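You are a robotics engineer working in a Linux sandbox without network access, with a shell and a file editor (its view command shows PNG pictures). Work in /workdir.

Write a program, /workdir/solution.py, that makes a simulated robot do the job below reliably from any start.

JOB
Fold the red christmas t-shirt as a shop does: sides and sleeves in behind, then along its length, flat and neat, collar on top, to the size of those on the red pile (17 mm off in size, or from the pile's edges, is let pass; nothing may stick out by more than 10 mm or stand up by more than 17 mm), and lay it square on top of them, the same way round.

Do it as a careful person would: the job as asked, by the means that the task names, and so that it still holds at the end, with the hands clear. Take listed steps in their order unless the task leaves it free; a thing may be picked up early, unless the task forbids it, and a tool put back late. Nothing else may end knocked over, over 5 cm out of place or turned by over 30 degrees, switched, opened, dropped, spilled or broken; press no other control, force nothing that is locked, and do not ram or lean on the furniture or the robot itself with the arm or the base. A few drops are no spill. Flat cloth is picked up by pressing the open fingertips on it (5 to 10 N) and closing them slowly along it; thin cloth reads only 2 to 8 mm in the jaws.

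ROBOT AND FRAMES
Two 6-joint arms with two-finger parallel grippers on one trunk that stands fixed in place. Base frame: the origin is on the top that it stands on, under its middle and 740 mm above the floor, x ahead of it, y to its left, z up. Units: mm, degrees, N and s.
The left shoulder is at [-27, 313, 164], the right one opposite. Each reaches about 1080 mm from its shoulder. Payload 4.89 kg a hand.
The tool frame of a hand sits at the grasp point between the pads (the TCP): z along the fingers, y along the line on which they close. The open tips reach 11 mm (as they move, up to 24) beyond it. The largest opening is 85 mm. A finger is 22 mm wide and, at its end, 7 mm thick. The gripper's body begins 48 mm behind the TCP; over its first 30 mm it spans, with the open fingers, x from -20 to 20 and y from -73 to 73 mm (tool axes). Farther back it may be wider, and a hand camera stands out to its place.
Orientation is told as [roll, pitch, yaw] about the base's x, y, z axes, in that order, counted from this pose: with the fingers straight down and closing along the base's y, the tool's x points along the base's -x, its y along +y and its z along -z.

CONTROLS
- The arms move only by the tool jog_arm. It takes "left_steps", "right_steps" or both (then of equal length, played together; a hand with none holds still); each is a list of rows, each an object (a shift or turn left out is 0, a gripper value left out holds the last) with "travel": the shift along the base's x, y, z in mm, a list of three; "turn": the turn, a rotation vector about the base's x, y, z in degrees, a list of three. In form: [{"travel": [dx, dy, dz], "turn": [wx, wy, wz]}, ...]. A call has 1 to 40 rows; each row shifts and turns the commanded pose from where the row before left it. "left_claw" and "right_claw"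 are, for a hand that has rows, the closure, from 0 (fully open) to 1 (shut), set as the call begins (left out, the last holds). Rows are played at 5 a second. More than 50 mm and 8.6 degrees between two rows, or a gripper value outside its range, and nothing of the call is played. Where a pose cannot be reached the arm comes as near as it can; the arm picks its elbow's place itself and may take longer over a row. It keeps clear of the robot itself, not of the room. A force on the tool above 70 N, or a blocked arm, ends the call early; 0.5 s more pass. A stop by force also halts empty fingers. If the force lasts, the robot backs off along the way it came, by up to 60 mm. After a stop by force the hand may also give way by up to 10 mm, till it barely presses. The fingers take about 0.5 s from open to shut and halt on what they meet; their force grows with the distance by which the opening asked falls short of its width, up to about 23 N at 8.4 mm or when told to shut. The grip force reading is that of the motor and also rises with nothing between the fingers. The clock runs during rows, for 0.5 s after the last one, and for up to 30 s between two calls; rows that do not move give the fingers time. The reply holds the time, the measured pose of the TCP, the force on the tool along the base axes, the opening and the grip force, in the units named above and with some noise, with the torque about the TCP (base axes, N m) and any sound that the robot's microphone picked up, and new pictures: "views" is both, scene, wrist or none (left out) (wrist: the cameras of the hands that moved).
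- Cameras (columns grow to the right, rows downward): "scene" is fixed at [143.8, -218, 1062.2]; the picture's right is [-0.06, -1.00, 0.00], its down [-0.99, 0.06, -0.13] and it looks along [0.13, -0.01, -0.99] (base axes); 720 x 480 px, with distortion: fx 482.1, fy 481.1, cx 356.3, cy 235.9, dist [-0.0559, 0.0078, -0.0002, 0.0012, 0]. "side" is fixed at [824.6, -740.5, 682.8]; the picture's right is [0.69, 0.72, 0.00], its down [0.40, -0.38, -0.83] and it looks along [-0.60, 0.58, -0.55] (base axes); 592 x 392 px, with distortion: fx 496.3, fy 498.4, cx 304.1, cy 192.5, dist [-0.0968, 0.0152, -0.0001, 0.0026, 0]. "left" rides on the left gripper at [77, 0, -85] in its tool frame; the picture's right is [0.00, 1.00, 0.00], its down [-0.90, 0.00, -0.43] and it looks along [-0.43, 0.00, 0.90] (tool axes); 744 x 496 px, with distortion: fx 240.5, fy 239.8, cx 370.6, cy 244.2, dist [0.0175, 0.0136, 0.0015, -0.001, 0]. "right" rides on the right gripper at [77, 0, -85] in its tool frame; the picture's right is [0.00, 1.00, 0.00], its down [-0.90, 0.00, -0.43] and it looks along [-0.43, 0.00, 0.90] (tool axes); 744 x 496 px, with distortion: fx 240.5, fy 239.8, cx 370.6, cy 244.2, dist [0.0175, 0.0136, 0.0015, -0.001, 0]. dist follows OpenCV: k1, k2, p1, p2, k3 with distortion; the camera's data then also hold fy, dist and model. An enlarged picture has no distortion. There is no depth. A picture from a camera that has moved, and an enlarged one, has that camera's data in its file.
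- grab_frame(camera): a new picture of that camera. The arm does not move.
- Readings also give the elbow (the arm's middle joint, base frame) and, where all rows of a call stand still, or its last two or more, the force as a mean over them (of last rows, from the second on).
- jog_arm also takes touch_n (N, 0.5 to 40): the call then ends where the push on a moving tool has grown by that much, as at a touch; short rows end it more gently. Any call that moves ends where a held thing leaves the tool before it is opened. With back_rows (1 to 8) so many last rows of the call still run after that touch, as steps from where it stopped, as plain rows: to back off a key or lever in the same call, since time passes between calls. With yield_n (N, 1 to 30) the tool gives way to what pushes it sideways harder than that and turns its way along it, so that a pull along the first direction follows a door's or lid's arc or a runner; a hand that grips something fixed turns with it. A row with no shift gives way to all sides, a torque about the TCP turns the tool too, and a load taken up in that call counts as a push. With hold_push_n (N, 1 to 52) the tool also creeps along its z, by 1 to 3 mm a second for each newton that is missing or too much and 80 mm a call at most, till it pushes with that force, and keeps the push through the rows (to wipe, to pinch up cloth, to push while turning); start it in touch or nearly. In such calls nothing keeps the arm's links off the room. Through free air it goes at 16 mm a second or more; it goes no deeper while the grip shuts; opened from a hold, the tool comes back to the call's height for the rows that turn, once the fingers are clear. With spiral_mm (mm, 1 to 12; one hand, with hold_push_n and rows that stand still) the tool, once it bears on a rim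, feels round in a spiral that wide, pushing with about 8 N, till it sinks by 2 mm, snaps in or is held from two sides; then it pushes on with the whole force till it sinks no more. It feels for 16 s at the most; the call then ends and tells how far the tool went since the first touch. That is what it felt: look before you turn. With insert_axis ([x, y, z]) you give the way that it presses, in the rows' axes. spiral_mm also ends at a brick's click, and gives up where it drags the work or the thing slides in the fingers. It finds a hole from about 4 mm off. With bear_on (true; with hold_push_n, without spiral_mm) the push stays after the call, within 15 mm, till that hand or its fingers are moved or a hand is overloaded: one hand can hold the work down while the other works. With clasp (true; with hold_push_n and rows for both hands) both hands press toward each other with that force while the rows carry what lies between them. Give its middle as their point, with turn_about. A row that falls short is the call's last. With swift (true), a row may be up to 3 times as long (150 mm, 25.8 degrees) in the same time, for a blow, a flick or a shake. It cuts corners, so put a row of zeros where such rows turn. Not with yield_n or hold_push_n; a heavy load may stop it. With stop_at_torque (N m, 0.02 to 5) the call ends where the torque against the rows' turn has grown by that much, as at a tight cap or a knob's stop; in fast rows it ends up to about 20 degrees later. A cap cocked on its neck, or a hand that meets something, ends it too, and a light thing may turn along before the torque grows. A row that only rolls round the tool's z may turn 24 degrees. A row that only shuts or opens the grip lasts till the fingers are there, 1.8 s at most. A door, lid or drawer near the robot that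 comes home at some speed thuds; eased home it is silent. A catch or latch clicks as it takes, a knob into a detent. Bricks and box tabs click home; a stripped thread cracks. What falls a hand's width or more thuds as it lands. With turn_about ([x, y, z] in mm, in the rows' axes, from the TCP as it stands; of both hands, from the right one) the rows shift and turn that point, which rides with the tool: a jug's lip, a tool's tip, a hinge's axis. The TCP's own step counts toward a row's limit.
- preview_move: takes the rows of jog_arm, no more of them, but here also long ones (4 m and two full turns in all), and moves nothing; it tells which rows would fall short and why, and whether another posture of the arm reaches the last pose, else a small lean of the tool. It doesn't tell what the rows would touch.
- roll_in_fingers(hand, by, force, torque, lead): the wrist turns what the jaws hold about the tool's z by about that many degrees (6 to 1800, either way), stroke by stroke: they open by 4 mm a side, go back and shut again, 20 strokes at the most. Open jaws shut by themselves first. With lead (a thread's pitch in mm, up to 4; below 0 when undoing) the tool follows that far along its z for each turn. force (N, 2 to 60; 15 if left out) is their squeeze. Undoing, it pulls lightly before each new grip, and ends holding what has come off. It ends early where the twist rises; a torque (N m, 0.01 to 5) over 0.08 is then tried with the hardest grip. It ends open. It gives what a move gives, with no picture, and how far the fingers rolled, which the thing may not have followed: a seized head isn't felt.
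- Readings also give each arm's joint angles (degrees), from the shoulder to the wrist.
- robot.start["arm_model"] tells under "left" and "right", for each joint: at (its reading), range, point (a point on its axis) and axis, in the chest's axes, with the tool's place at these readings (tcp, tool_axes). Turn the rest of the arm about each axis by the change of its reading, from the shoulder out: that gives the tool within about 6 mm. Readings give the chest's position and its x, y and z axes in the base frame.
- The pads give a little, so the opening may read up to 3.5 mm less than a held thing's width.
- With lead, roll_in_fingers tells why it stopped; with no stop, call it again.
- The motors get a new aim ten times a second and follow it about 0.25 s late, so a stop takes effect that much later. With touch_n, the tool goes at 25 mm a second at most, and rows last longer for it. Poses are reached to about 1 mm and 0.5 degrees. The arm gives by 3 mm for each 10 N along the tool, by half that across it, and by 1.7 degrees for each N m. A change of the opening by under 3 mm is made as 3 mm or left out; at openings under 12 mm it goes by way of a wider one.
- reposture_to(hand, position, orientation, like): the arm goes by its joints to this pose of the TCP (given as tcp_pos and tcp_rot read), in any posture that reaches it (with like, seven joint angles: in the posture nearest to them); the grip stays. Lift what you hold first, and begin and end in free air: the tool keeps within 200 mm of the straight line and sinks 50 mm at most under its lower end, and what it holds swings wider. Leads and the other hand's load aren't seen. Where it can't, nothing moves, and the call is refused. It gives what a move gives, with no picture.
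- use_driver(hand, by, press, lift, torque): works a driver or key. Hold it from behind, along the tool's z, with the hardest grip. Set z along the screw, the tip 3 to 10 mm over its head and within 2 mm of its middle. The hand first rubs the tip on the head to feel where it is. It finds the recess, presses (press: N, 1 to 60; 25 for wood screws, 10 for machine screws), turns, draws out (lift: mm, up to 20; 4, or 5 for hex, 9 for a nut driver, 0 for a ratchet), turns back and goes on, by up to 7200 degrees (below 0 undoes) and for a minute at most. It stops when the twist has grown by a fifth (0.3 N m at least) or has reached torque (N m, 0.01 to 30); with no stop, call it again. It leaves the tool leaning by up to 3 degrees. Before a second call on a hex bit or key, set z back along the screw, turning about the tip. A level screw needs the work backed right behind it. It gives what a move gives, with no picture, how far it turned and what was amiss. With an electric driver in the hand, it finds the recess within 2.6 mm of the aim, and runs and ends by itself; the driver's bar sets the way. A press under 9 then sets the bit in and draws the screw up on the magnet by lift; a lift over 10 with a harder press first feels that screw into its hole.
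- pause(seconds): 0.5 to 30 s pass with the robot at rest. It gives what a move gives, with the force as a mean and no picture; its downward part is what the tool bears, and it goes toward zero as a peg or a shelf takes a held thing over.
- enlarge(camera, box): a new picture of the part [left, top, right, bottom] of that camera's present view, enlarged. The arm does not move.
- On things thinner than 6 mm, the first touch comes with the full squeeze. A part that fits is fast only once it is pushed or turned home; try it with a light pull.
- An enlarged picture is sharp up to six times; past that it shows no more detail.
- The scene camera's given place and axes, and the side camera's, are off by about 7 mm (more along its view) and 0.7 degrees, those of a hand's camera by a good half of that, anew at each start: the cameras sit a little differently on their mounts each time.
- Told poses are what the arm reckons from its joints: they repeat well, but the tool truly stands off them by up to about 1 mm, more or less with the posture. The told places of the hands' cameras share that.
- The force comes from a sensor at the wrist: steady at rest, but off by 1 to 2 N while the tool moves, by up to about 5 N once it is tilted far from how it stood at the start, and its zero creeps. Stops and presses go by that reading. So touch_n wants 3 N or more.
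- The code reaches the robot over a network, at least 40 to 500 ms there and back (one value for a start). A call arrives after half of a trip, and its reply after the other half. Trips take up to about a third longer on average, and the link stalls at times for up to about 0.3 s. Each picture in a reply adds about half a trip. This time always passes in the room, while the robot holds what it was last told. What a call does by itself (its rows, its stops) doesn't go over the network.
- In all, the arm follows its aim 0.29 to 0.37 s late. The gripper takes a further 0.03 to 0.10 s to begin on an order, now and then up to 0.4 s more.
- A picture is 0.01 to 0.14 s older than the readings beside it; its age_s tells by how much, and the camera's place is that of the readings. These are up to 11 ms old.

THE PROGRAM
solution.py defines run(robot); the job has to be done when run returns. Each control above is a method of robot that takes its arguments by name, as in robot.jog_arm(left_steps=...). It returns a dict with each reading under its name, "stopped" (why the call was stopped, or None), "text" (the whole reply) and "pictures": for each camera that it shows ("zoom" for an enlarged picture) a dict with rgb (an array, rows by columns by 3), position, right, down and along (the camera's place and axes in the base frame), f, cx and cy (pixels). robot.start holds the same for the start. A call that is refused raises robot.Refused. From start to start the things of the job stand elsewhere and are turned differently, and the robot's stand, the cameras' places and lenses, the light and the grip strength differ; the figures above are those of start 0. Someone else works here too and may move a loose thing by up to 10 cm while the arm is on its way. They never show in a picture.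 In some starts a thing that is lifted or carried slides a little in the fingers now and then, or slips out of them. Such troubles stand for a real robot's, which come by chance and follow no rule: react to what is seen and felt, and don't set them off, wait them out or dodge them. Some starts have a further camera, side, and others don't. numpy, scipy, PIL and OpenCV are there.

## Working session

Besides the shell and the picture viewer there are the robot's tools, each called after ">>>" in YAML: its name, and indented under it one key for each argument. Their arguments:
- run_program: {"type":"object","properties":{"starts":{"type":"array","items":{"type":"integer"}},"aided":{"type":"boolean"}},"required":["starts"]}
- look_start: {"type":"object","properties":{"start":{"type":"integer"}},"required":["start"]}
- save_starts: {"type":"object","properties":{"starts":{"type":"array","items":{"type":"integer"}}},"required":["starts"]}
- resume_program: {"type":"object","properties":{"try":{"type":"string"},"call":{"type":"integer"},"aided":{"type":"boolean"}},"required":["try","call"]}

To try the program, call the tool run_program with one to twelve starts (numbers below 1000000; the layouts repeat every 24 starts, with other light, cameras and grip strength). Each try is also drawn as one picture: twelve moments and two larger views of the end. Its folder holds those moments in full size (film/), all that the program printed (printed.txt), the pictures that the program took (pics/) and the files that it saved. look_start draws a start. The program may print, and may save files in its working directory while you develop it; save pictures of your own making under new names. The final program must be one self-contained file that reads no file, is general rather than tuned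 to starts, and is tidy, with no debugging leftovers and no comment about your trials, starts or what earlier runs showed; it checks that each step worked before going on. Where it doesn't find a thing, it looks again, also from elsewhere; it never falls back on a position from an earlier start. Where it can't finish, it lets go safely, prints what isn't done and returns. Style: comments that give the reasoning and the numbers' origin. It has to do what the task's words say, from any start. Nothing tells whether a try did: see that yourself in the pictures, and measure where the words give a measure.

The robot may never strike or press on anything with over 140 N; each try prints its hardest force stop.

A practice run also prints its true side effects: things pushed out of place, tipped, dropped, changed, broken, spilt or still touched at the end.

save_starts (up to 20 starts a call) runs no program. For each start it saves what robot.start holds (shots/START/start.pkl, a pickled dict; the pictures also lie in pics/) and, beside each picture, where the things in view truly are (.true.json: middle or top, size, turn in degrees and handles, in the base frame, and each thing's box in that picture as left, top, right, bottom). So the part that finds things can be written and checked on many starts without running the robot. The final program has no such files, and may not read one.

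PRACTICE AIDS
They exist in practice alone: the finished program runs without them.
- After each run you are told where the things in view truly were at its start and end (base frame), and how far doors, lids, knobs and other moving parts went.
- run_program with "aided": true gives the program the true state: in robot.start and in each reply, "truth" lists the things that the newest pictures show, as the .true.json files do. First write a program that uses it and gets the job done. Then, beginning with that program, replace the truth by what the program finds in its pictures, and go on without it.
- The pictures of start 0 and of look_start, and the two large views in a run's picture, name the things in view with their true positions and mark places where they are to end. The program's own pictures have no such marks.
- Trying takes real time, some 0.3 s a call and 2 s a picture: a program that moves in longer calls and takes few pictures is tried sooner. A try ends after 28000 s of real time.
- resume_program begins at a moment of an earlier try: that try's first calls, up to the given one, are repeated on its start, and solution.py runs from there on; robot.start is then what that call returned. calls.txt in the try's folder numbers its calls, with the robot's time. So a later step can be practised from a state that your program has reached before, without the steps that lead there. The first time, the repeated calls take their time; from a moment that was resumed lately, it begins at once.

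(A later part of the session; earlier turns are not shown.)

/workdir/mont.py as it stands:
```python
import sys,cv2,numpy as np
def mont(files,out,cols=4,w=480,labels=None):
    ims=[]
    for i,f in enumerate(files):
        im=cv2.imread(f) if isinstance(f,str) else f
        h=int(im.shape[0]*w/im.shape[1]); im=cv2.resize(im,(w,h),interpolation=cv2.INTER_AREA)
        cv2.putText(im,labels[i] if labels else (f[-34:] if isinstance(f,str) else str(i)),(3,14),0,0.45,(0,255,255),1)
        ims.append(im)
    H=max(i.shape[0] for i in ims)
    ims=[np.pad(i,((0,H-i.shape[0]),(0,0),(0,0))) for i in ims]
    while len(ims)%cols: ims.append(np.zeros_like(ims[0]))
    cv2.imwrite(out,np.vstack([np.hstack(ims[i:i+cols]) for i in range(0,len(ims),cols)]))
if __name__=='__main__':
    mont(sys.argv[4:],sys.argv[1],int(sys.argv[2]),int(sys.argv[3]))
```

>>> run_program:
  starts: [0,1,2,4,5,9,13,14,19,20,21,23]
  aided: true

```text
start 0: the program ran to its end; ended at 278 s after 174 calls; force stops 0; side effects: none; picture: runs/023_start0/film.png
truly, at the start (base frame, mm): red christmas t-shirt middle [228.0, -138.0, 26.0], its own corners (two of the hem, then the upper outer ends) [[211.0, -130.0, 1.0], [241.0, -189.0, 1.0], [260.0, -227.0, 5.0], [167.0, -60.0, 1.0]], the middle of its top edge [220.0, -252.0, 1.0], 24% lying open
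truly, at the end (base frame, mm): red christmas t-shirt middle [289.0, -190.0, 8.0], its own corners (two of the hem, then the upper outer ends) [[221.0, 24.0, 6.0], [322.0, 32.0, 4.0], [480.0, -252.0, -14.0], [257.0, -318.0, 16.0]], the middle of its top edge [273.0, -395.0, 2.0], 54% lying open
Trouble: the first fold lies too far from its line
Trouble: the first fold lies too far from its line

start 1: the program ran to its end; ended at 361 s after 216 calls; force stops 0; side effects: xmas tee on the floor; picture: runs/023_start1/film.png
truly, at the start (base frame, mm): red christmas t-shirt middle [124.0, -143.0, 26.0], its own corners (two of the hem, then the upper outer ends) [[105.0, -142.0, 1.0], [155.0, -186.0, 1.0], [187.0, -214.0, 5.0], [39.0, -93.0, 1.0]], the middle of its top edge [160.0, -252.0, 1.0], 24% lying open
truly, at the end (base frame, mm): red christmas t-shirt middle [477.0, -304.0, -725.0], its own corners (two of the hem, then the upper outer ends) [[542.0, -73.0, -726.0], [442.0, -145.0, -738.0], [458.0, -473.0, -735.0], [598.0, -419.0, -739.0]], the middle of its top edge [476.0, -479.0, -731.0], 37% lying open
Trying again: the fingers did not catch the cloth
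Trying again: the fingers did not catch the cloth
Trouble: the shirt has shifted
Trouble: the shirt is not to be seen

start 2: the program ran to its end; ended at 301 s after 250 calls; force stops 0; side effects: xmas tee on the floor; picture: runs/023_start2/film.png
truly, at the start (base frame, mm): red christmas t-shirt middle [160.0, -120.0, 26.0], its own corners (two of the hem, then the upper outer ends) [[141.0, -122.0, 1.0], [196.0, -160.0, 1.0], [231.0, -183.0, 5.0], [69.0, -82.0, 1.0]], the middle of its top edge [209.0, -225.0, 1.0], 24% lying open; folded red t-shirt middle [264.0, 175.0, 31.0], turned 86.0 degrees; folded red t-shirt middle [254.0, 176.0, 10.0], turned 83.0 degrees
truly, at the end (base frame, mm): red christmas t-shirt middle [511.0, -49.0, -723.0], its own corners (two of the hem, then the upper outer ends) [[709.0, -97.0, -736.0], [563.0, 120.0, -738.0], [438.0, 106.0, -738.0], [579.0, -80.0, -739.0]], the middle of its top edge [458.0, -137.0, -738.0], 41% lying open
Trouble: the shirt has shifted
Trying again: no tip of the shirt is in reach
Trying again: no tip of the shirt is in reach
Trying again: no tip of the shirt is in reach
Trying again: no tip of the shirt is in reach
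Trying again: no tip of the shirt is in reach
Trying again: no tip of the shirt is in reach
Trying again: no tip of the shirt is in reach
Trying again: no tip of the shirt is in reach
Trying again: no tip of the shirt is in reach
Trying again: no tip of the shirt is in reach
Trying again: no tip of the shirt is in reach
Trying again: no tip of the shirt is in reach
Trying again: no tip of the shirt is in reach
Trying again: no tip of the shirt is in reach
Trouble: the shirt does not come to lie flat

start 4: the program ran to its end; ended at 388 s after 223 calls; force stops 0; side effects: none; picture: runs/023_start4/film.png
truly, at the start (base frame, mm): red christmas t-shirt middle [137.0, -179.0, 26.0], its own corners (two of the hem, then the upper outer ends) [[121.0, -167.0, 1.0], [138.0, -232.0, 1.0], [149.0, -273.0, 5.0], [94.0, -90.0, 1.0]], the middle of its top edge [105.0, -289.0, 1.0], 24% lying open; folded red t-shirt middle [217.0, 195.0, 31.0], turned 62.0 degrees; folded red t-shirt middle [208.0, 191.0, 10.0], turned 59.0 degrees
truly, at the end (base frame, mm): red christmas t-shirt middle [227.0, -129.0, 17.0], its own corners (two of the hem, then the upper outer ends) [[237.0, -319.0, 41.0], [264.0, -233.0, 2.0], [291.0, 34.0, 14.0], [265.0, -171.0, 1.0]], the middle of its top edge [226.0, 32.0, 2.0], 25% lying open; folded red t-shirt middle [217.0, 195.0, 31.0], turned 62.0 degrees; folded red t-shirt middle [208.0, 191.0, 10.0], turned 59.0 degrees

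start 5: the program ran to its end; ended at 344 s after 208 calls; force stops 0; side effects: none; picture: runs/023_start5/film.png
truly, at the start (base frame, mm): red christmas t-shirt middle [250.0, 126.0, 26.0], its own corners (two of the hem, then the upper outer ends) [[265.0, 114.0, 1.0], [252.0, 180.0, 1.0], [244.0, 221.0, 5.0], [288.0, 35.0, 1.0]], the middle of its top edge [289.0, 235.0, 1.0], 24% lying open; folded red t-shirt middle [209.0, -223.0, 31.0], turned -64.0 degrees; folded red t-shirt middle [216.0, -218.0, 10.0], turned -66.0 degrees
truly, at the end (base frame, mm): red christmas t-shirt middle [410.0, 151.0, 7.0], its own corners (two of the hem, then the upper outer ends) [[459.0, -94.0, 9.0], [332.0, -56.0, 20.0], [368.0, 302.0, 17.0], [627.0, 219.0, 12.0]], the middle of its top edge [430.0, 348.0, 3.0], 66% lying open; folded red t-shirt middle [209.0, -223.0, 31.0], turned -64.0 degrees
Trouble: the first fold lies too far from its line
Trouble: the first fold lies too far from its line

start 9: the program ran to its end; ended at 414 s after 249 calls; force stops 0; side effects: none; picture: runs/023_start9/film.png
truly, at the start (base frame, mm): red christmas t-shirt middle [218.0, 116.0, 26.0], its own corners (two of the hem, then the upper outer ends) [[235.0, 108.0, 1.0], [206.0, 168.0, 1.0], [188.0, 206.0, 5.0], [277.0, 37.0, 1.0]], the middle of its top edge [228.0, 231.0, 1.0], 24% lying open
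truly, at the end (base frame, mm): red christmas t-shirt middle [317.0, 277.0, 13.0], its own corners (two of the hem, then the upper outer ends) [[338.0, 391.0, 3.0], [281.0, 377.0, 4.0], [310.0, 332.0, 8.0], [378.0, 317.0, 10.0]], the middle of its top edge [304.0, 379.0, 2.0], 24% lying open
Trying again: the fingers did not catch the cloth
Trying again: the fingers did not catch the cloth
Trying again: the fingers did not catch the cloth
Trouble: the cloth can't be caught

start 13: the program ran to its end; ended at 411 s after 216 calls; force stops 0; side effects: none; picture: runs/023_start13/film.png
truly, at the start (base frame, mm): red christmas t-shirt middle [123.0, 162.0, 26.0], its own corners (two of the hem, then the upper outer ends) [[139.0, 152.0, 1.0], [116.0, 215.0, 1.0], [101.0, 254.0, 5.0], [175.0, 78.0, 1.0]], the middle of its top edge [143.0, 275.0, 1.0], 24% lying open; folded red t-shirt middle [176.0, -175.0, 31.0], turned -72.0 degrees; folded red t-shirt middle [185.0, -165.0, 10.0], turned -74.0 degrees
truly, at the end (base frame, mm): red christmas t-shirt middle [143.0, -159.0, 62.0], its own corners (two of the hem, then the upper outer ends) [[214.0, -132.0, 74.0], [280.0, -170.0, 76.0], [110.0, -164.0, 95.0], [155.0, -121.0, 71.0]], the middle of its top edge [183.0, -132.0, 72.0], 25% lying open; folded red t-shirt middle [178.0, -175.0, 31.0], turned -71.0 degrees; folded red t-shirt middle [187.0, -166.0, 10.0], turned -74.0 degrees
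Trying again: the fingers did not catch the cloth

start 14: the program ran to its end; ended at 555 s after 280 calls; force stops 0; side effects: none; picture: runs/023_start14/film.png
truly, at the start (base frame, mm): red christmas t-shirt middle [238.0, 142.0, 26.0], its own corners (two of the hem, then the upper outer ends) [[257.0, 142.0, 1.0], [204.0, 183.0, 1.0], [170.0, 208.0, 5.0], [327.0, 99.0, 1.0]], the middle of its top edge [194.0, 248.0, 1.0], 24% lying open; folded red t-shirt middle [251.0, -272.0, 31.0], turned -74.0 degrees; folded red t-shirt middle [261.0, -261.0, 10.0], turned -76.0 degrees
truly, at the end (base frame, mm): red christmas t-shirt middle [221.0, -299.0, 51.0], its own corners (two of the hem, then the upper outer ends) [[337.0, -221.0, 60.0], [322.0, -314.0, 72.0], [253.0, -327.0, 65.0], [84.0, -271.0, 1.0]], the middle of its top edge [270.0, -370.0, 63.0], 34% lying open; folded red t-shirt middle [252.0, -272.0, 31.0], turned -74.0 degrees; folded red t-shirt middle [261.0, -261.0, 10.0], turned -76.0 degrees
Trying again: the fingers did not catch the cloth
Trying again: the fingers did not catch the cloth

start 19: the program ran to its end; ended at 385 s after 213 calls; force stops 0; side effects: none; picture: runs/023_start19/film.png
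truly, at the start (base frame, mm): red christmas t-shirt middle [165.0, -84.0, 26.0], its own corners (two of the hem, then the upper outer ends) [[148.0, -74.0, 1.0], [172.0, -137.0, 1.0], [187.0, -176.0, 5.0], [112.0, 0.0, 1.0]], the middle of its top edge [146.0, -197.0, 1.0], 24% lying open; folded red t-shirt middle [297.0, 217.0, 31.0], turned 88.0 degrees; folded red t-shirt middle [287.0, 216.0, 10.0], turned 85.0 degrees
truly, at the end (base frame, mm): red christmas t-shirt middle [319.0, -123.0, -6.0], its own corners (two of the hem, then the upper outer ends) [[117.0, 55.0, 10.0], [424.0, 114.0, 14.0], [468.0, -174.0, -131.0], [134.0, -289.0, 5.0]], the middle of its top edge [377.0, -315.0, 2.0], 89% lying open; folded red t-shirt middle [295.0, 220.0, 31.0], turned 89.0 degrees; folded red t-shirt middle [287.0, 216.0, 10.0], turned 86.0 degrees
Trying again: the hem lies too near the pile
Trying again: the hem lies too near the pile
Trying again: the hem lies too near the pile
Trying again: the hem lies too near the pile
Trying again: the hem lies too near the pile
Trying again: the hem lies too near the pile
Trouble: the shirt does not come to lie flat

start 20: the program ran to its end; ended at 339 s after 206 calls; force stops 0; side effects: none; picture: runs/023_start20/film.png
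truly, at the start (base frame, mm): red christmas t-shirt middle [243.0, 8.0, 26.0], its own corners (two of the hem, then the upper outer ends) [[260.0, 0.0, 1.0], [228.0, 59.0, 1.0], [208.0, 96.0, 5.0], [306.0, -68.0, 1.0]], the middle of its top edge [247.0, 123.0, 1.0], 24% lying open; folded red t-shirt middle [264.0, -224.0, 31.0], turned -70.0 degrees; folded red t-shirt middle [272.0, -215.0, 10.0], turned -72.0 degrees
truly, at the end (base frame, mm): red christmas t-shirt middle [236.0, -254.0, 52.0], its own corners (two of the hem, then the upper outer ends) [[324.0, -144.0, 55.0], [351.0, -197.0, 60.0], [305.0, -269.0, 51.0], [76.0, -301.0, 1.0]], the middle of its top edge [303.0, -299.0, 73.0], 36% lying open; folded red t-shirt middle [264.0, -224.0, 31.0], turned -70.0 degrees; folded red t-shirt middle [272.0, -215.0, 10.0], turned -72.0 degrees
Trying again: the fingers did not catch the cloth

start 21: the program ran to its end; ended at 405 s after 230 calls; force stops 0; side effects: none; picture: runs/023_start21/film.png
truly, at the start (base frame, mm): red christmas t-shirt middle [193.0, -69.0, 26.0], its own corners (two of the hem, then the upper outer ends) [[177.0, -59.0, 1.0], [198.0, -122.0, 1.0], [212.0, -162.0, 5.0], [144.0, 17.0, 1.0]], the middle of its top edge [170.0, -181.0, 1.0], 24% lying open; folded red t-shirt middle [282.0, 212.0, 31.0], turned 102.0 degrees; folded red t-shirt middle [272.0, 200.0, 10.0], turned 99.0 degrees
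truly, at the end (base frame, mm): red christmas t-shirt middle [346.0, -128.0, -10.0], its own corners (two of the hem, then the upper outer ends) [[147.0, 38.0, 4.0], [449.0, 63.0, 25.0], [465.0, -168.0, -159.0], [192.0, -275.0, 8.0]], the middle of its top edge [415.0, -316.0, 2.0], 78% lying open; folded red t-shirt middle [282.0, 212.0, 31.0], turned 102.0 degrees; folded red t-shirt middle [272.0, 200.0, 10.0], turned 99.0 degrees

start 23: the program ran to its end; ended at 388 s after 210 calls; force stops 0; side effects: none; picture: runs/023_start23/film.png
truly, at the start (base frame, mm): red christmas t-shirt middle [208.0, 193.0, 26.0], its own corners (two of the hem, then the upper outer ends) [[224.0, 184.0, 1.0], [199.0, 246.0, 1.0], [183.0, 285.0, 5.0], [262.0, 110.0, 1.0]], the middle of its top edge [225.0, 307.0, 1.0], 24% lying open; folded red t-shirt middle [264.0, -119.0, 31.0], turned -109.0 degrees; folded red t-shirt middle [273.0, -117.0, 10.0], turned -111.0 degrees
truly, at the end (base frame, mm): red christmas t-shirt middle [332.0, 213.0, 7.0], its own corners (two of the hem, then the upper outer ends) [[527.0, 383.0, 8.0], [538.0, 90.0, 7.0], [233.0, 24.0, 8.0], [269.0, 365.0, 34.0]], the middle of its top edge [295.0, 183.0, 13.0], 69% lying open; folded red t-shirt middle [264.0, -119.0, 31.0], turned -109.0 degrees; folded red t-shirt middle [273.0, -117.0, 10.0], turned -111.0 degrees
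Trouble: the first fold lies too far from its line
```

```bash
cd /workdir; for k in 0 1 2 4 5 9 13 14 19 20 21 23; do echo "== $k: $(ls runs/023_start$k | grep '^s[0-9]' | sed 's/.png//;s/^s//' | tr '\n' ' ')"; done; cat sheet.py; cat tr.sh
```

```text
== 0: 01_pile 02_shirt 03_tail 04_shirt 05_tail 06_shirt 07_shirt 08_shirt 09_half 10_half 11_shirt 12_half 13_half 
== 1: 01_pile 02_shirt 03_tail 04_shirt 05_shirt 06_tail 07_shirt 08_tail 09_shirt 10_shirt 11_shirt 12_shirt 13_half 14_half 
== 2: 01_pile 02_shirt 03_tail 04_shirt 05_shirt 06_shirt 07_shirt 08_half 09_shirt 10_shirt 11_shirt 12_shirt 13_shirt 14_shirt 15_shirt 16_shirt 17_shirt 18_shirt 19_shirt 20_shirt 21_shirt 22_shirt 
== 4: 01_pile 02_shirt 03_tail 04_shirt 05_tail 06_shirt 07_tail 08_shirt 09_tail 10_shirt 11_tail 12_shirt 13_tail 14_shirt 15_tail 16_shirt 17_tail 
== 5: 01_pile 02_shirt 03_tail 04_shirt 05_tail 06_shirt 07_shirt 08_shirt 09_half 10_shirt 11_tail 12_shirt 13_shirt 14_shirt 15_half 
== 9: 01_pile 02_shirt 03_tail 04_shirt 05_tail 06_shirt 07_shirt 08_shirt 09_shirt 10_half 11_half 12_strip 13_zstrip 14_arc 15_pile 16_packet 17_zpacket 18_packet 19_zpacket 20_packet 21_zpacket 
== 13: 01_pile 02_shirt 03_tail 04_shirt 05_shirt 06_shirt 07_shirt 08_half 09_half 10_half 11_strip 12_zstrip 13_arc 14_pile 15_packet 16_zpacket 17_packet 18_zpacket 19_wliftl 20_wliftr 21_final 22_zfinal 
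== 14: 01_pile 02_shirt 03_tail 04_shirt 05_shirt 06_tail 07_shirt 08_tail 09_shirt 10_shirt 11_shirt 12_half 13_strip 14_zstrip 15_arc 16_pile 17_packet 18_zpacket 19_packet 20_zpacket 21_packet 22_zpacket 23_wliftl 24_wliftr 25_final 26_zfinal 
== 19: 01_pile 02_shirt 03_tail 04_shirt 05_shirt 06_shirt 07_shirt 08_shirt 09_tail 10_shirt 11_shirt 12_shirt 13_shirt 14_shirt 15_shirt 16_tail 17_shirt 18_tail 19_shirt 
== 20: 01_pile 02_shirt 03_tail 04_shirt 05_shirt 06_shirt 07_shirt 08_half 09_strip 10_zstrip 11_arc 12_pile 13_packet 14_zpacket 15_packet 16_zpacket 17_wliftl 18_wliftr 19_final 20_zfinal 
== 21: 01_pile 02_shirt 03_tail 04_shirt 05_shirt 06_tail 07_shirt 08_tail 09_shirt 10_tail 11_shirt 12_tail 13_shirt 14_tail 15_shirt 16_shirt 
== 23: 01_pile 02_shirt 03_tail 04_shirt 05_tail 06_shirt 07_shirt 08_shirt 09_shirt 10_half 11_half 12_half 13_shirt 14_tail 15_shirt 
"""python3 sheet.py run out width cols start[:a-b]... -> one row of snaps per start"""
import sys,glob,cv2,numpy as np
from mont import mont
run,out,w,cols=sys.argv[1],sys.argv[2],int(sys.argv[3]),int(sys.argv[4]); pat=sys.argv[5].split(','); ims=[];L=[]
for k in sys.argv[6:]:
    fs=[f for f in sorted(glob.glob(f'runs/{run}_start{k}/s[0-9]*.png')) if any(p in f.split('/')[-1] for p in pat)]
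    for f in fs:
        im=cv2.imread(f); h=max(im.shape[:2]); ims.append(np.pad(im,((0,h-im.shape[0]),(0,h-im.shape[1]),(0,0)))); L.append(f"{k} {f.split('/')[-1][1:-4]}")
mont(ims,out,cols,w,L)
# sh tr.sh RUN START [before]
grep -vE "^(    T|snap|   shirt/look|TRUTH)" runs/$1_start$2/log.txt | grep -B${3:-6} "^TROUBLE\|^EXC" | cut -c1-${4:-230}
```

```bash
cd /workdir; python3 sheet.py 023 v/m.png 250 8 half,strip,arc,packet,final 0 1 2 5 9 13 14 20 23
```

```text
(no output)
```

View /workdir/v/m.png

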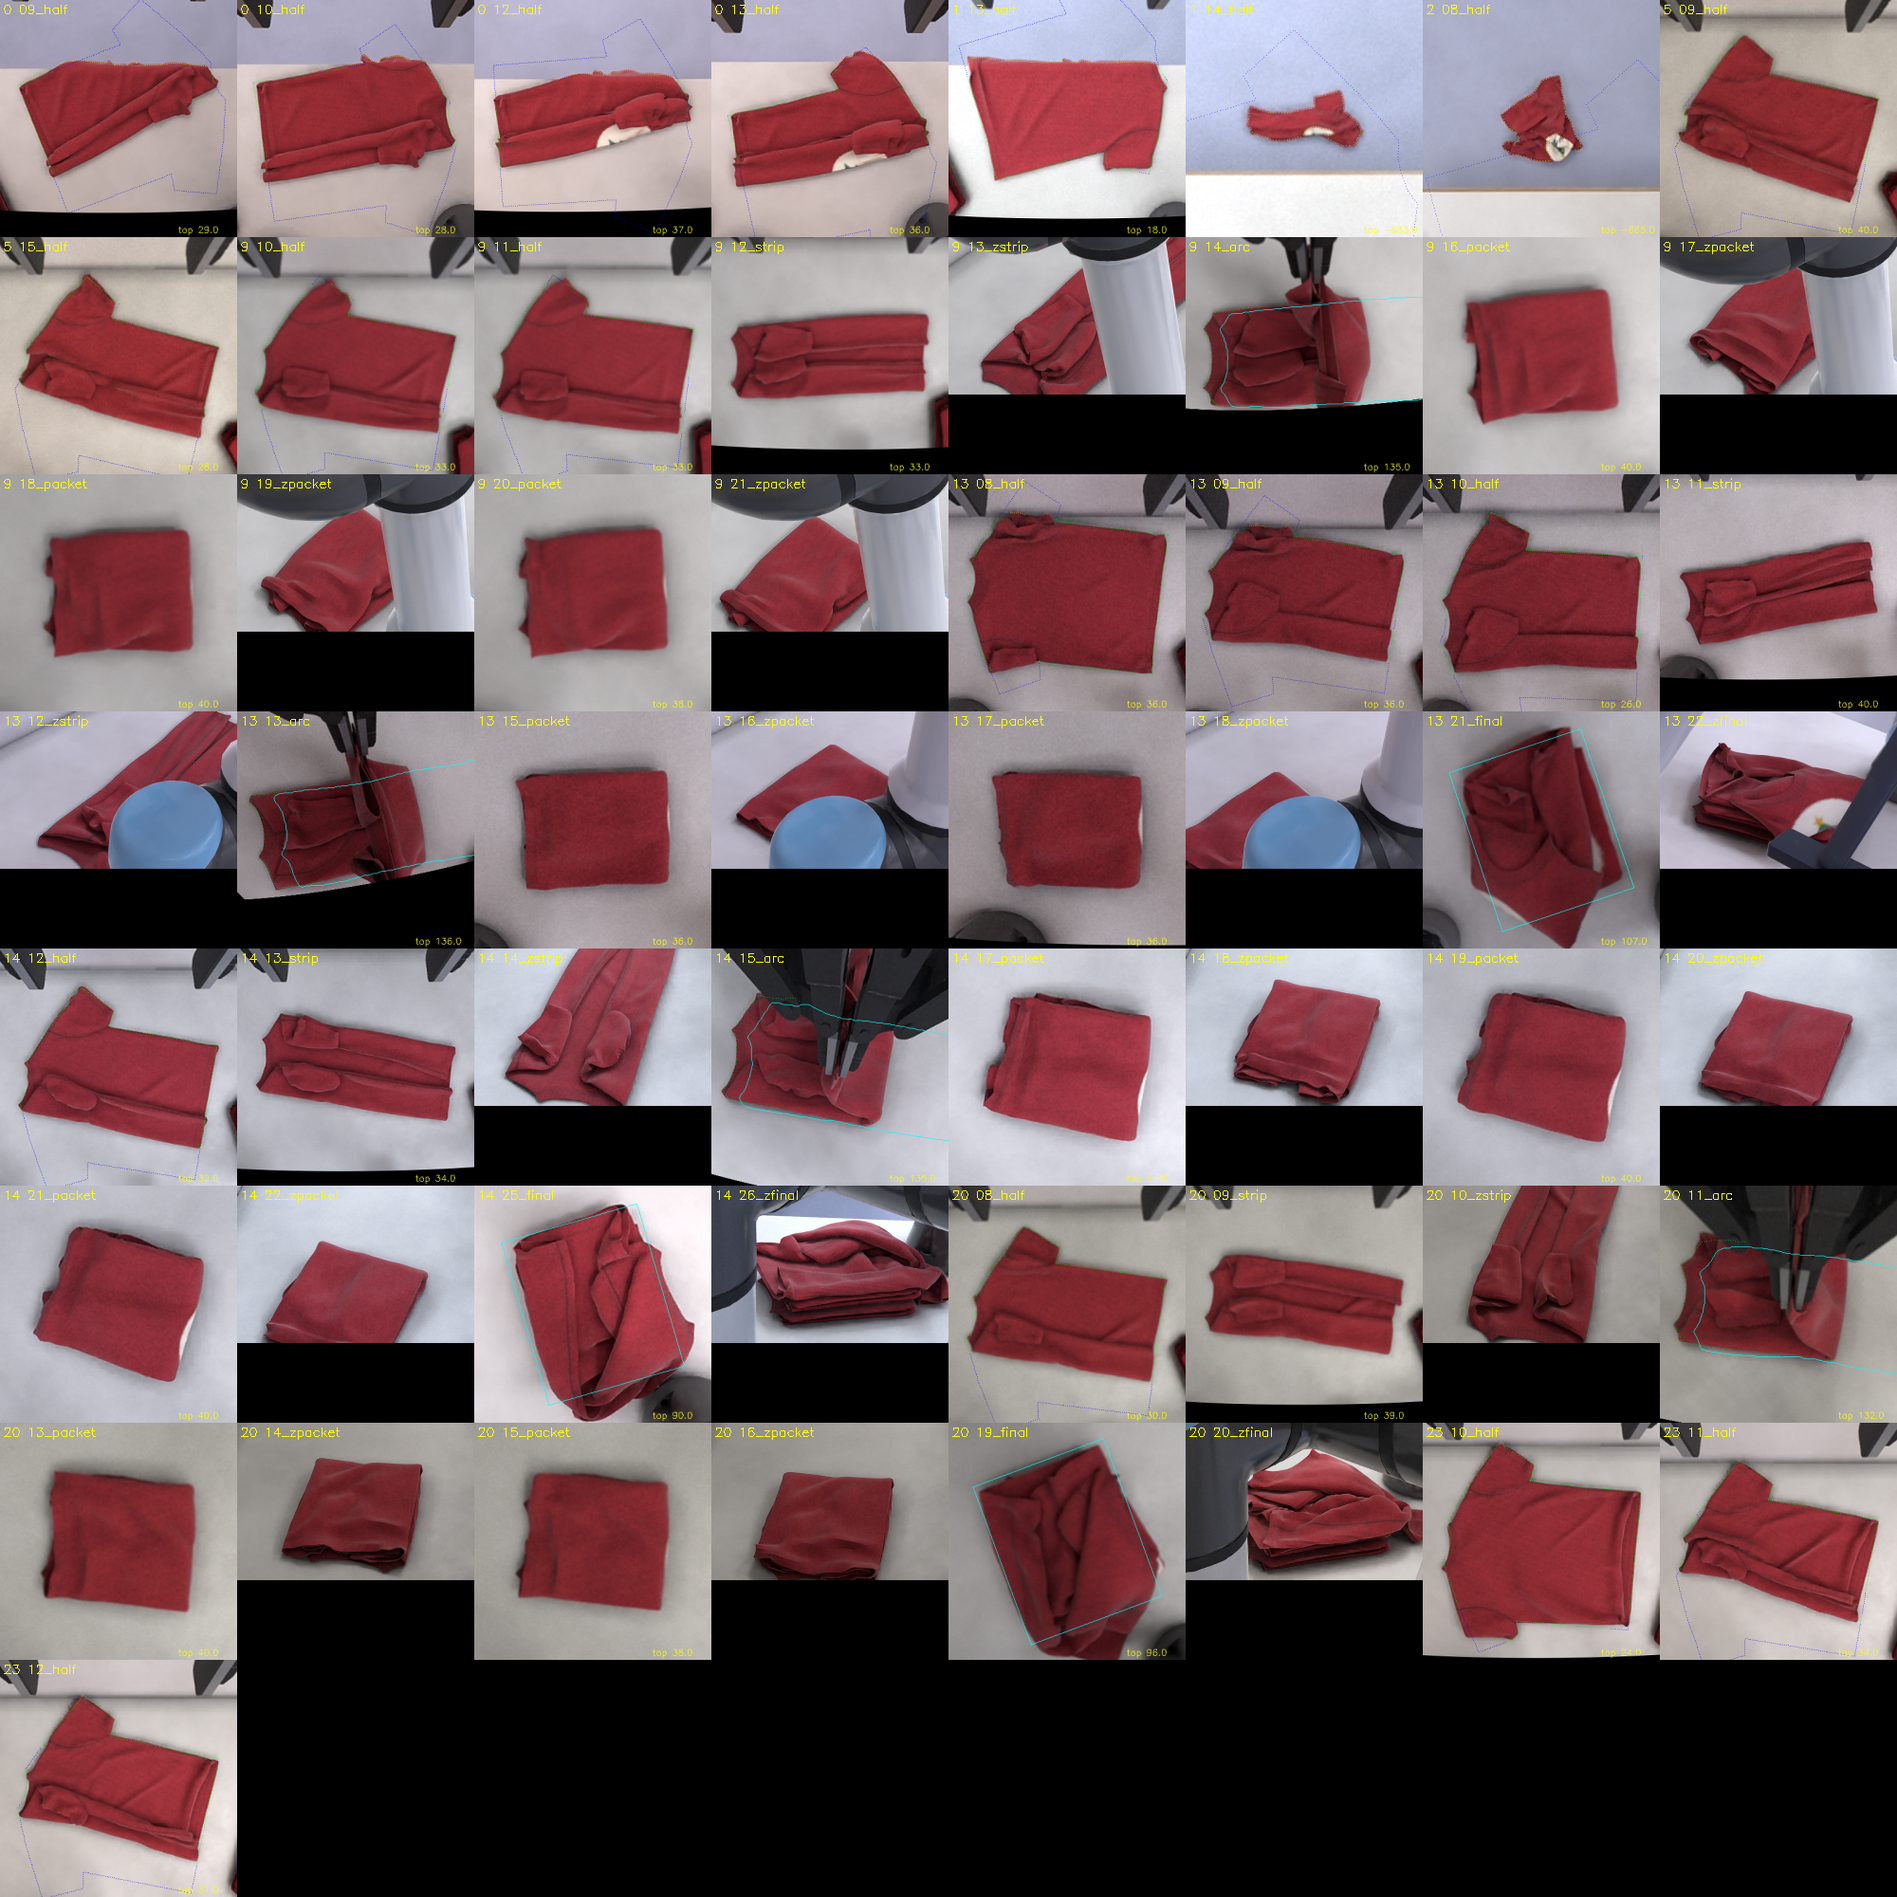

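```bash
cd /workdir; python3 sheet.py 023 v/m.png 200 10 shirt,tail 0 1 4 5 9 13 14 19 20 21 23
```

```text
(no output)
```

View /workdir/v/m.png

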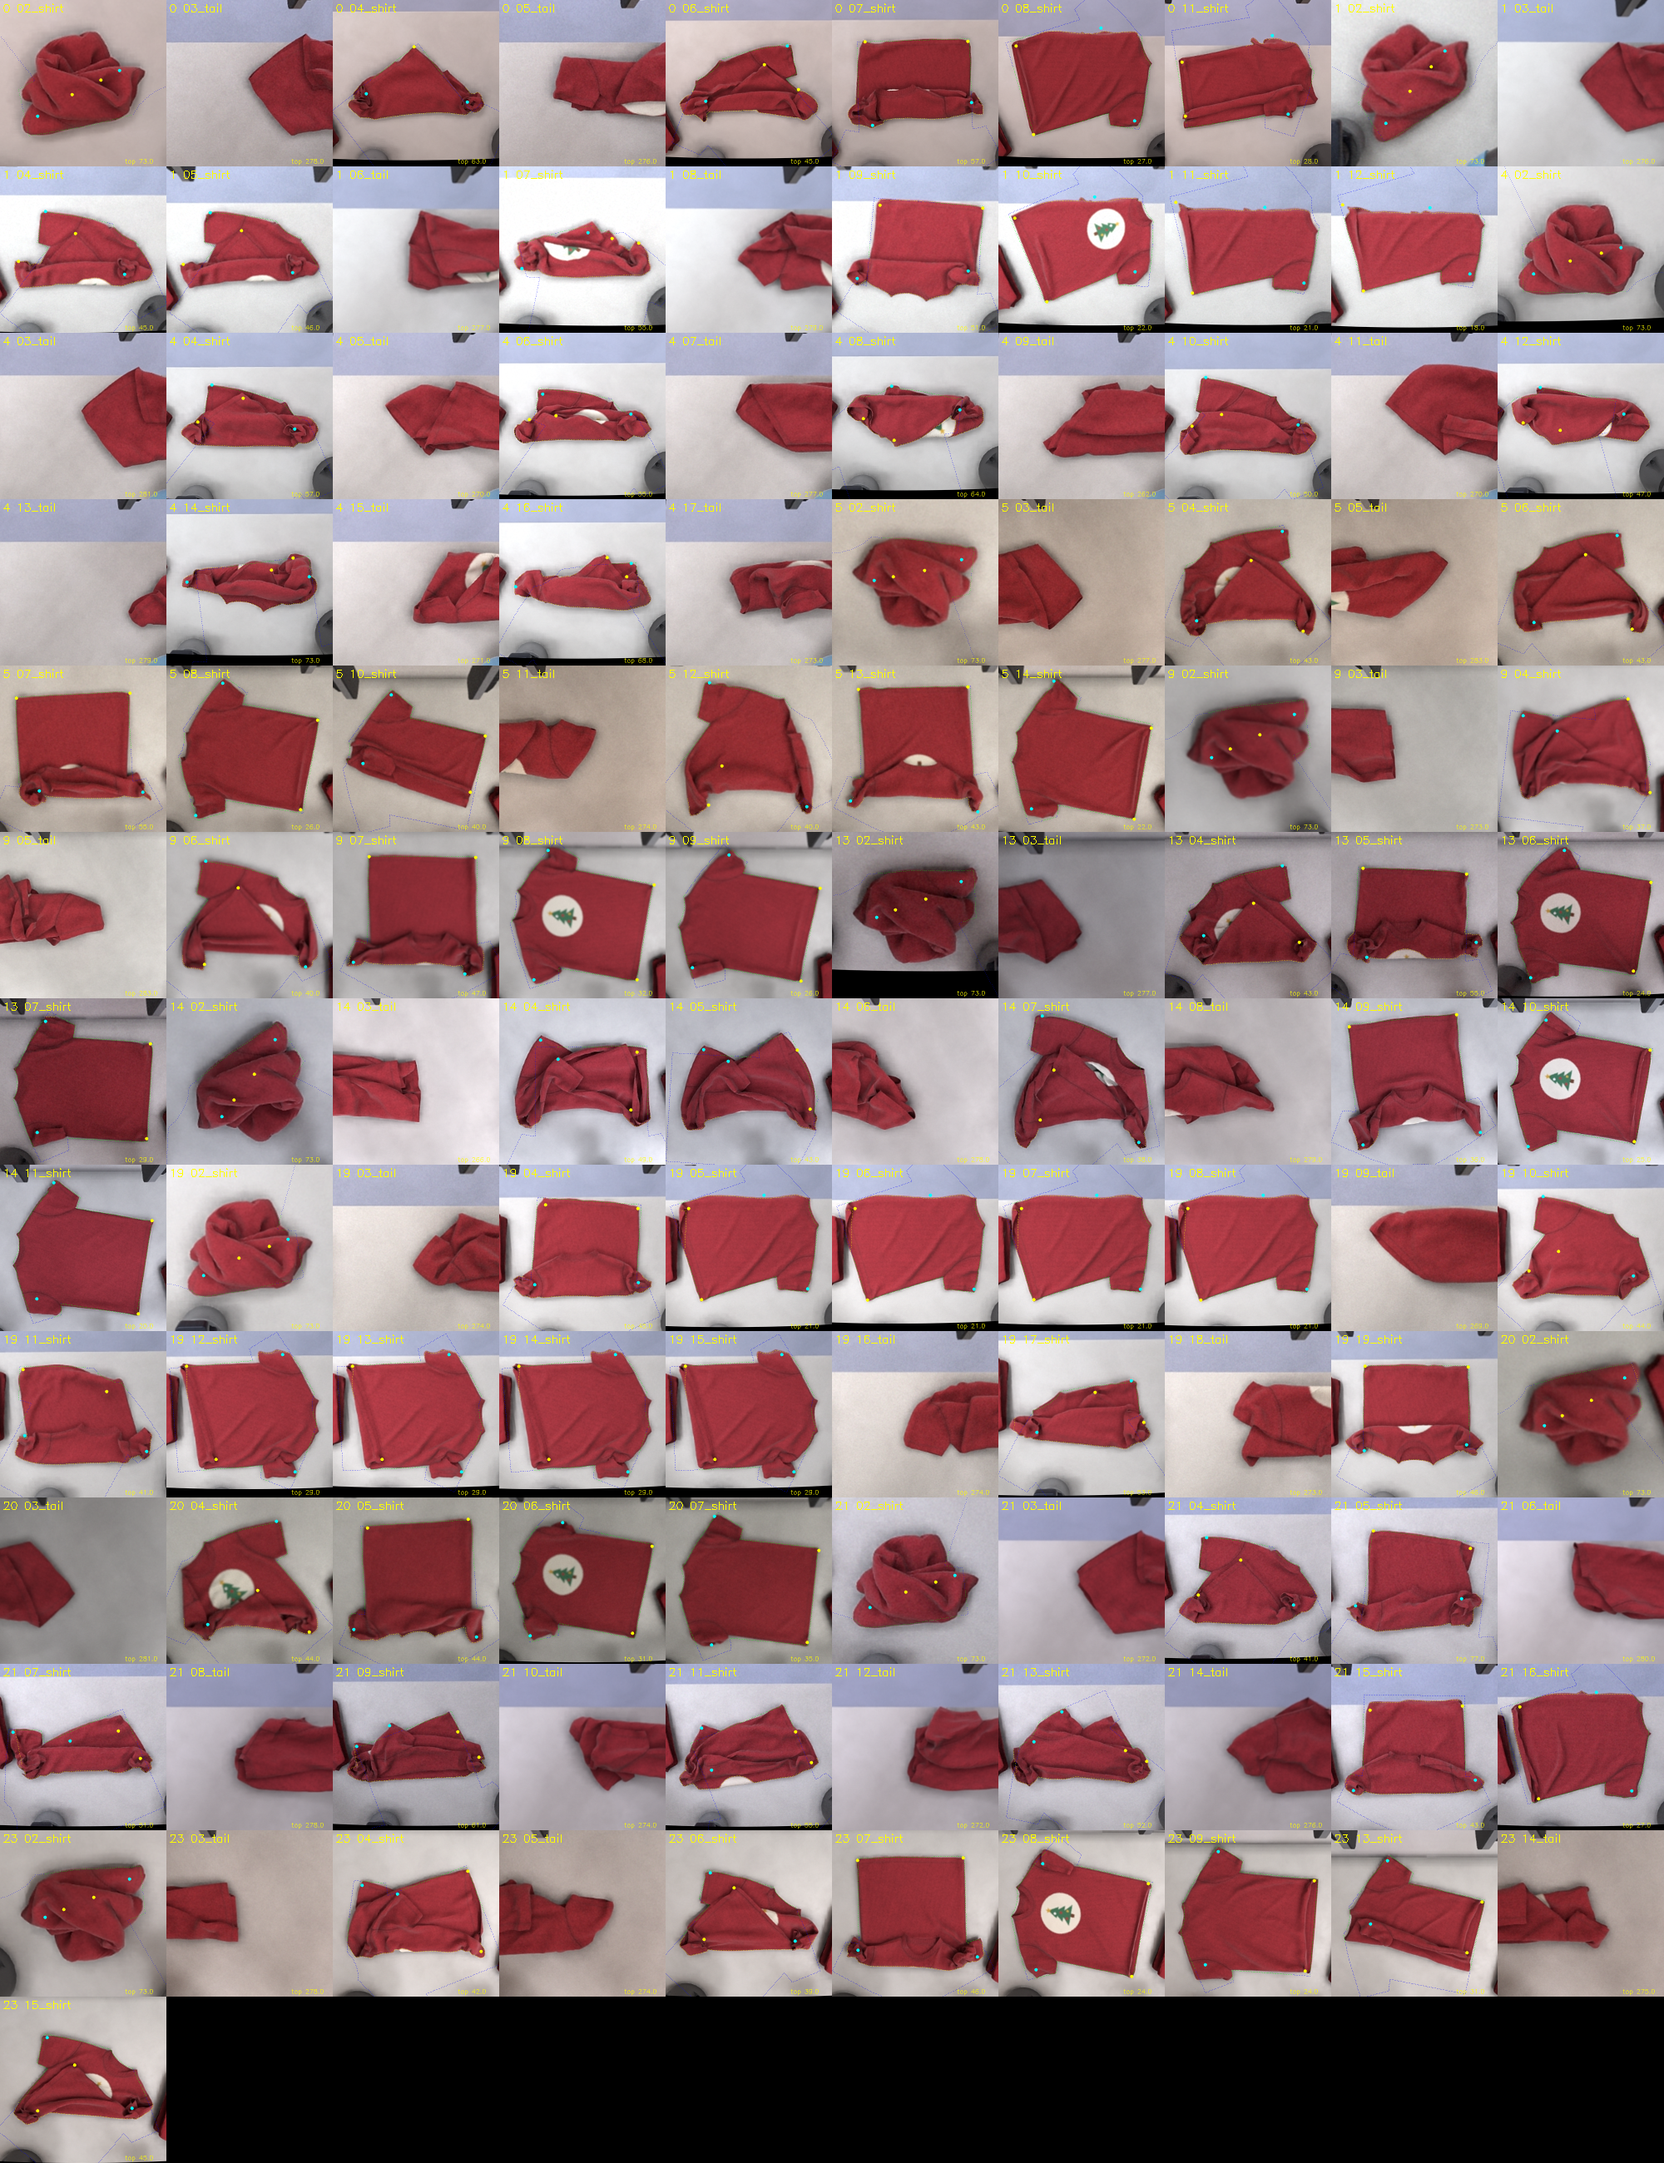

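```bash
cd /workdir; for k in 0 1 2 5 9 13 14 20 23; do echo "== $k"; grep -E "^(layouts|side|first|half|slide|strip|arc|packet|inspect|TRUTH)" runs/023_start$k/log.txt | cut -c1-260; done
```

```text
== 0
layouts [275, 60.5] [305, 60.5] [0.21, -0.98]
side 1 60 88.4 [148.9, 178] [0, 0] [265.8, 68.9] -72.5 [[137, 19, 0, -73, 0, 0], [210, -319, 0, 47, 12, 12]]
half [-9.8, -22.4] 3.7 [69, 67, 64, 61, 56, 51, 47, 41, 38, 39, 43, 26, 15]
slide 1 [33.1, 123.7] [45.1, 18.6]
half [-1.35, -0.4] 7.2 [70, 72, 71, 69, 68, 67, 66, 64, 70, 74, 86, 61, 54]
first [71.4, 63.8]
side 1 45 88.4 [150.8, 145.5] [0, 0] [331.4, 48.1] -80.4 [[195, 16, 0, -81, 0, 0], [255, -325, 0, 54, 7, 8]]
half [-8, -4.6] -5.7 [71, 68, 66, 62, 58, 53, 47, 14, 0, 2, 2, 11, 4]
slide 1 [87.3, 104.3] [47.3, -17.7]
half [-68.9, -4.8] 12.6 [4, 7.9, 10.7, 12.9, 14.5, 16.3, 16.3, 0, 0, 0, 12.2, 12.3, 6.4]
first [11.2, 11.2]
== 1
layouts [273.5, 31.1] [333.5, 31.1] [0.17, -0.99]
side 1 0 86.9 [149.2, 178] [0, 0] [351.5, 38.9] -73.9 [[221, -8, 0, -74, 0, 0], [288, -354, 0, -74, 6, -5]]
half [-19.8, 0.5] 0.43 [160, 161, 161, 162, 162, 163, 164, 165, 209, 217, 228, 202, 147]
side 1 45 86.9 [145.3, 178] [0, 0] [332.3, 33.9] -73.5 [[206, -13, 0, -74, 0, 0], [269, -351, 0, 61, 7, 9]]
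== 2
layouts [273.5, 50.5] [318.5, 50.5] [0.2, -0.98]
side 1 60 87.7 [147.8, 178] [0, 0] [316.3, 45.6] -74.5 [[187, 1, 0, -75, 0, 0], [247, -340, 0, 45, 10, 9]]
== 5
layouts [330, -61.5] [330, -61.5] [0.17, 0.98]
side -1 45 89.0 [142.5, 178] [0, 0] [308.5, -64.1] 79.4 [[207, 316, 0, -55, 11, -14], [181, -31, 0, 80, 0, 0]]
half [3.9, -2] -1.12 [72, 86, 84, 80, 77, 72, 69, 65, 57, 55, 52, 48, 38]
first [91.4, 48.5]
side -1 45 89.0 [147.4, 178] [0, 0] [323.1, -64.8] 78.3 [[228, 317, 0, -56, 9, -11], [191, -29, 0, 79, 0, 0]]
half [12.8, -2.3] -2.2 [57, 57, 58, 59, 59, 58, 57, 56, 52, 50, 46, 44, 41]
first [62.5, 46.7]
== 9
layouts [316.5, -106.7] [316.5, -106.7] [0.18, 0.98]
side -1 25 88.2 [145.9, 178] [0, 0] [299, -107.1] 78.6 [[203, 276, 0, -76, 5, -13], [168, -72, 0, 79, 0, 0]]
half [-5.6, 9.5] 1.54 [71, 73, 76, 79, 81, 82, 83, 83, 84, 85, 85, 84, 82]
slide -1 [16.4, 23.6] [54.8, 65.3]
half [-11.8, 0.7] 1.1 [81, 83, 85, 87, 87, 87, 88, 88, 88, 88, 88, 86, 84]
first [86.1, 88.6]
side 1 25 [91.4, 88.9] [148.4, 178] [40.3, 5.1] [340.9, -122.1] 88.2 [[521, 216, 0, 58, -2, -2], [448, -125, 0, -97, 0, 0]]
strip [175.5, 443.5] [82, 86, 86, 87, 86, 85, 85, 86, 86, 86, 87, 86] [82, 85, 86, 87, 88, 88, 86, 85, 82, 81, 81, 80] [[16, 1], [431, 423]]
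arc 52.7 418.2 428.5 0.73 [4.8, 426.2] -0.29
packet [176, 212.8] [204.8, 204.7] 197.5 [85, 87, 84, 83, 80, 84] [84, 86, 87, 88, 87, 83]
packet [175.2, 212.4] [201.3, 200] 197.5 [86, 87, 84, 82, 82, 85] [85, 86, 87, 87, 86, 81]
packet [175, 211.4] [198.7, 196.8] 197.5 [86, 88, 84, 83, 82, 85] [85, 87, 87, 86, 84, 80]
== 13
layouts [267, -27.3] [312, -27.3] [0.09, 1]
slide 1 [42, 60] [120, 86]
half [3, 0.9] 0.1 [158, 159, 159, 159, 159, 159, 159, 159, 165, 176, 188, 197, 145]
side -1 60 87.1 [147.2, 178] [0, 0] [335.9, -25] 82.9 [[211, 346, 0, -37, 16, -11], [202, 1, 0, -97, 0, 0]]
half [5.3, -5.6] -1.63 [87, 88, 88, 86, 84, 83, 81, 83, 85, 89, 94, 98, 99]
slide -1 [51.3, 89.2] [67.7, 69.6]
half [-0.46, 0.37] -2.4 [89, 89, 90, 90, 89, 88, 89, 93, 96, 102, 108, 111, 112]
first [82.1, 105.7]
side 1 45 [93.2, 69.6] [146.4, 178] [1.3, -11.3] [301.3, -12.4] 88.0 [[484, 336, 0, 42, -4, -3], [437, -8, 0, 87, 0, 0]]
strip [165.1, 429.9] [79, 79, 79, 78, 77, 77, 76, 77, 77, 79, 82, 82] [79, 82, 82, 78, 79, 80, 80, 77, 76, 76, 78, 81] [[12, 4], [412, 426]]
arc 157.7 399.0 419.3 1.0 [5.5, 438.6] 0.89
packet [165.8, 216] [209.6, 216] 189.0 [80, 82, 81, 80, 81, 82] [80, 81, 82, 83, 82, 82]
packet [165.8, 215.7] [192.8, 215.7] 189.0 [80, 82, 81, 81, 78, 81] [79, 81, 82, 83, 82, 82]
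inspect [22, 54, -2, 15] []
TRUTH corners [[-101, -63], [13, -125], [80, 118], [-80, 97]] thick 65.0 neck [-39, 18.7] pile err [0.23, 0.26] -0.43
== 14
layouts [330, -110] [330, -110] [0.17, 0.98]
side -1 25 88.2 [148.9, 178] [0, 0] [311.3, -103.3] 80.2 [[205, 277, 0, -74, 5, -13], [177, -71, 0, 81, 0, 0]]
half [-0.4, 2.1] 0.42 [86, 85, 84, 83, 82, 80, 77, 74, 70, 70, 69, 69, 69]
first [87.7, 67.9]
side 1 0 [89.8, 109.6] [148.7, 178] [32, -14.4] [343.6, -110.7] 84.5 [[546, 222, 0, 81, 0, 0], [460, -120, 0, 81, 0, 0]]
strip [189, 445.5] [88, 90, 91, 93, 94, 94, 94, 93, 92, 94, 94, 94] [81, 82, 82, 83, 84, 85, 85, 84, 83, 83, 89, 93] [[0, 10], [442, 422]]
arc 58.9 426.3 433.2 0.86 [6.9, 427.4] -0.7
packet [183.2, 225.9] [221.6, 215.1] 203.2 [89, 91, 91, 91, 91, 92] [82, 88, 88, 90, 89, 89]
packet [182.8, 217.8] [217.8, 206.5] 203.2 [90, 91, 91, 90, 89, 90] [83, 89, 88, 91, 89, 86]
packet [183.1, 215.8] [209.2, 205] 203.2 [89, 92, 91, 89, 88, 90] [82, 89, 89, 91, 90, 85]
inspect [-1.2, 42.1, 31.6, 9.9] []
TRUTH corners [[-73, -159], [94, -106], [75, 117], [-84, 103]] thick 48.0 neck [99.2, -9.7] pile err [-1.63, 1.3] 0.16
== 20
layouts [330, -70.9] [330, -70.9] [0.17, 0.98]
side -1 45 87.9 [151.7, 178] [0, 0] [324.8, -70.5] 83.9 [[194, 300, 0, -51, 12, -13], [186, -47, 0, 84, 0, 0]]
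half [-0.17, -0.2] -1.15 [82, 81, 79, 78, 78, 75, 71, 68, 69, 70, 71, 69, 67]
first [81.6, 68.3]
side 1 0 [95.2, 108.5] [148.1, 178] [18.7, -17.3] [343.9, -72.7] 84.5 [[547, 265, 0, 83, 0, 0], [473, -79, 0, 83, 0, 0]]
strip [184.7, 438] [92, 91, 90, 89, 88, 87, 85, 83, 83, 87, 90, 92] [80, 83, 86, 88, 90, 91, 92, 92, 89, 90, 92, 91] [[11, 1], [429, 416]]
arc 92.4 412.8 424.5 0.83 [9.7, 432.2] -1.64
packet [184.6, 213.2] [209.3, 209.7] 195.7 [92, 92, 90, 90, 91, 90] [86, 89, 89, 92, 92, 90]
packet [185.6, 210.7] [205.6, 201.7] 195.7 [93, 92, 92, 91, 90, 89] [89, 89, 89, 92, 92, 90]
inspect [8, 71, 20, -1] []
TRUTH corners [[-77, -156], [8, -203], [83, 112], [-89, 107]] thick 54.0 neck [83.8, 11] pile err [-1.1, 2.4] 0.39
== 23
layouts [330, 30.3] [375, 30.3] [0.08, 1]
slide 1 [14, 20] [130, 130]
half [2.8, 2] 0.61 [150, 151, 154, 156, 158, 161, 162, 165, 207, 205, 207, 212, 169]
side -1 60 88.7 [137.4, 178] [0, 0] [370.5, 38.3] 84.2 [[237, 407, 0, -35, 17, -10], [246, 60, 0, 85, 0, 0]]
half [12.6, -10.2] -3.8 [81, 79, 74, 72, 65, 58, 54, 48, 40, 32, 32, 32, 34]
slide -1 [17.3, 28.8] [56.2, 12.2]
half [-2.4, -1.9] -4.5 [85, 84, 80, 78, 71, 67, 65, 62, 59, 57, 59, 61, 63]
first [83.6, 53.4]
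```

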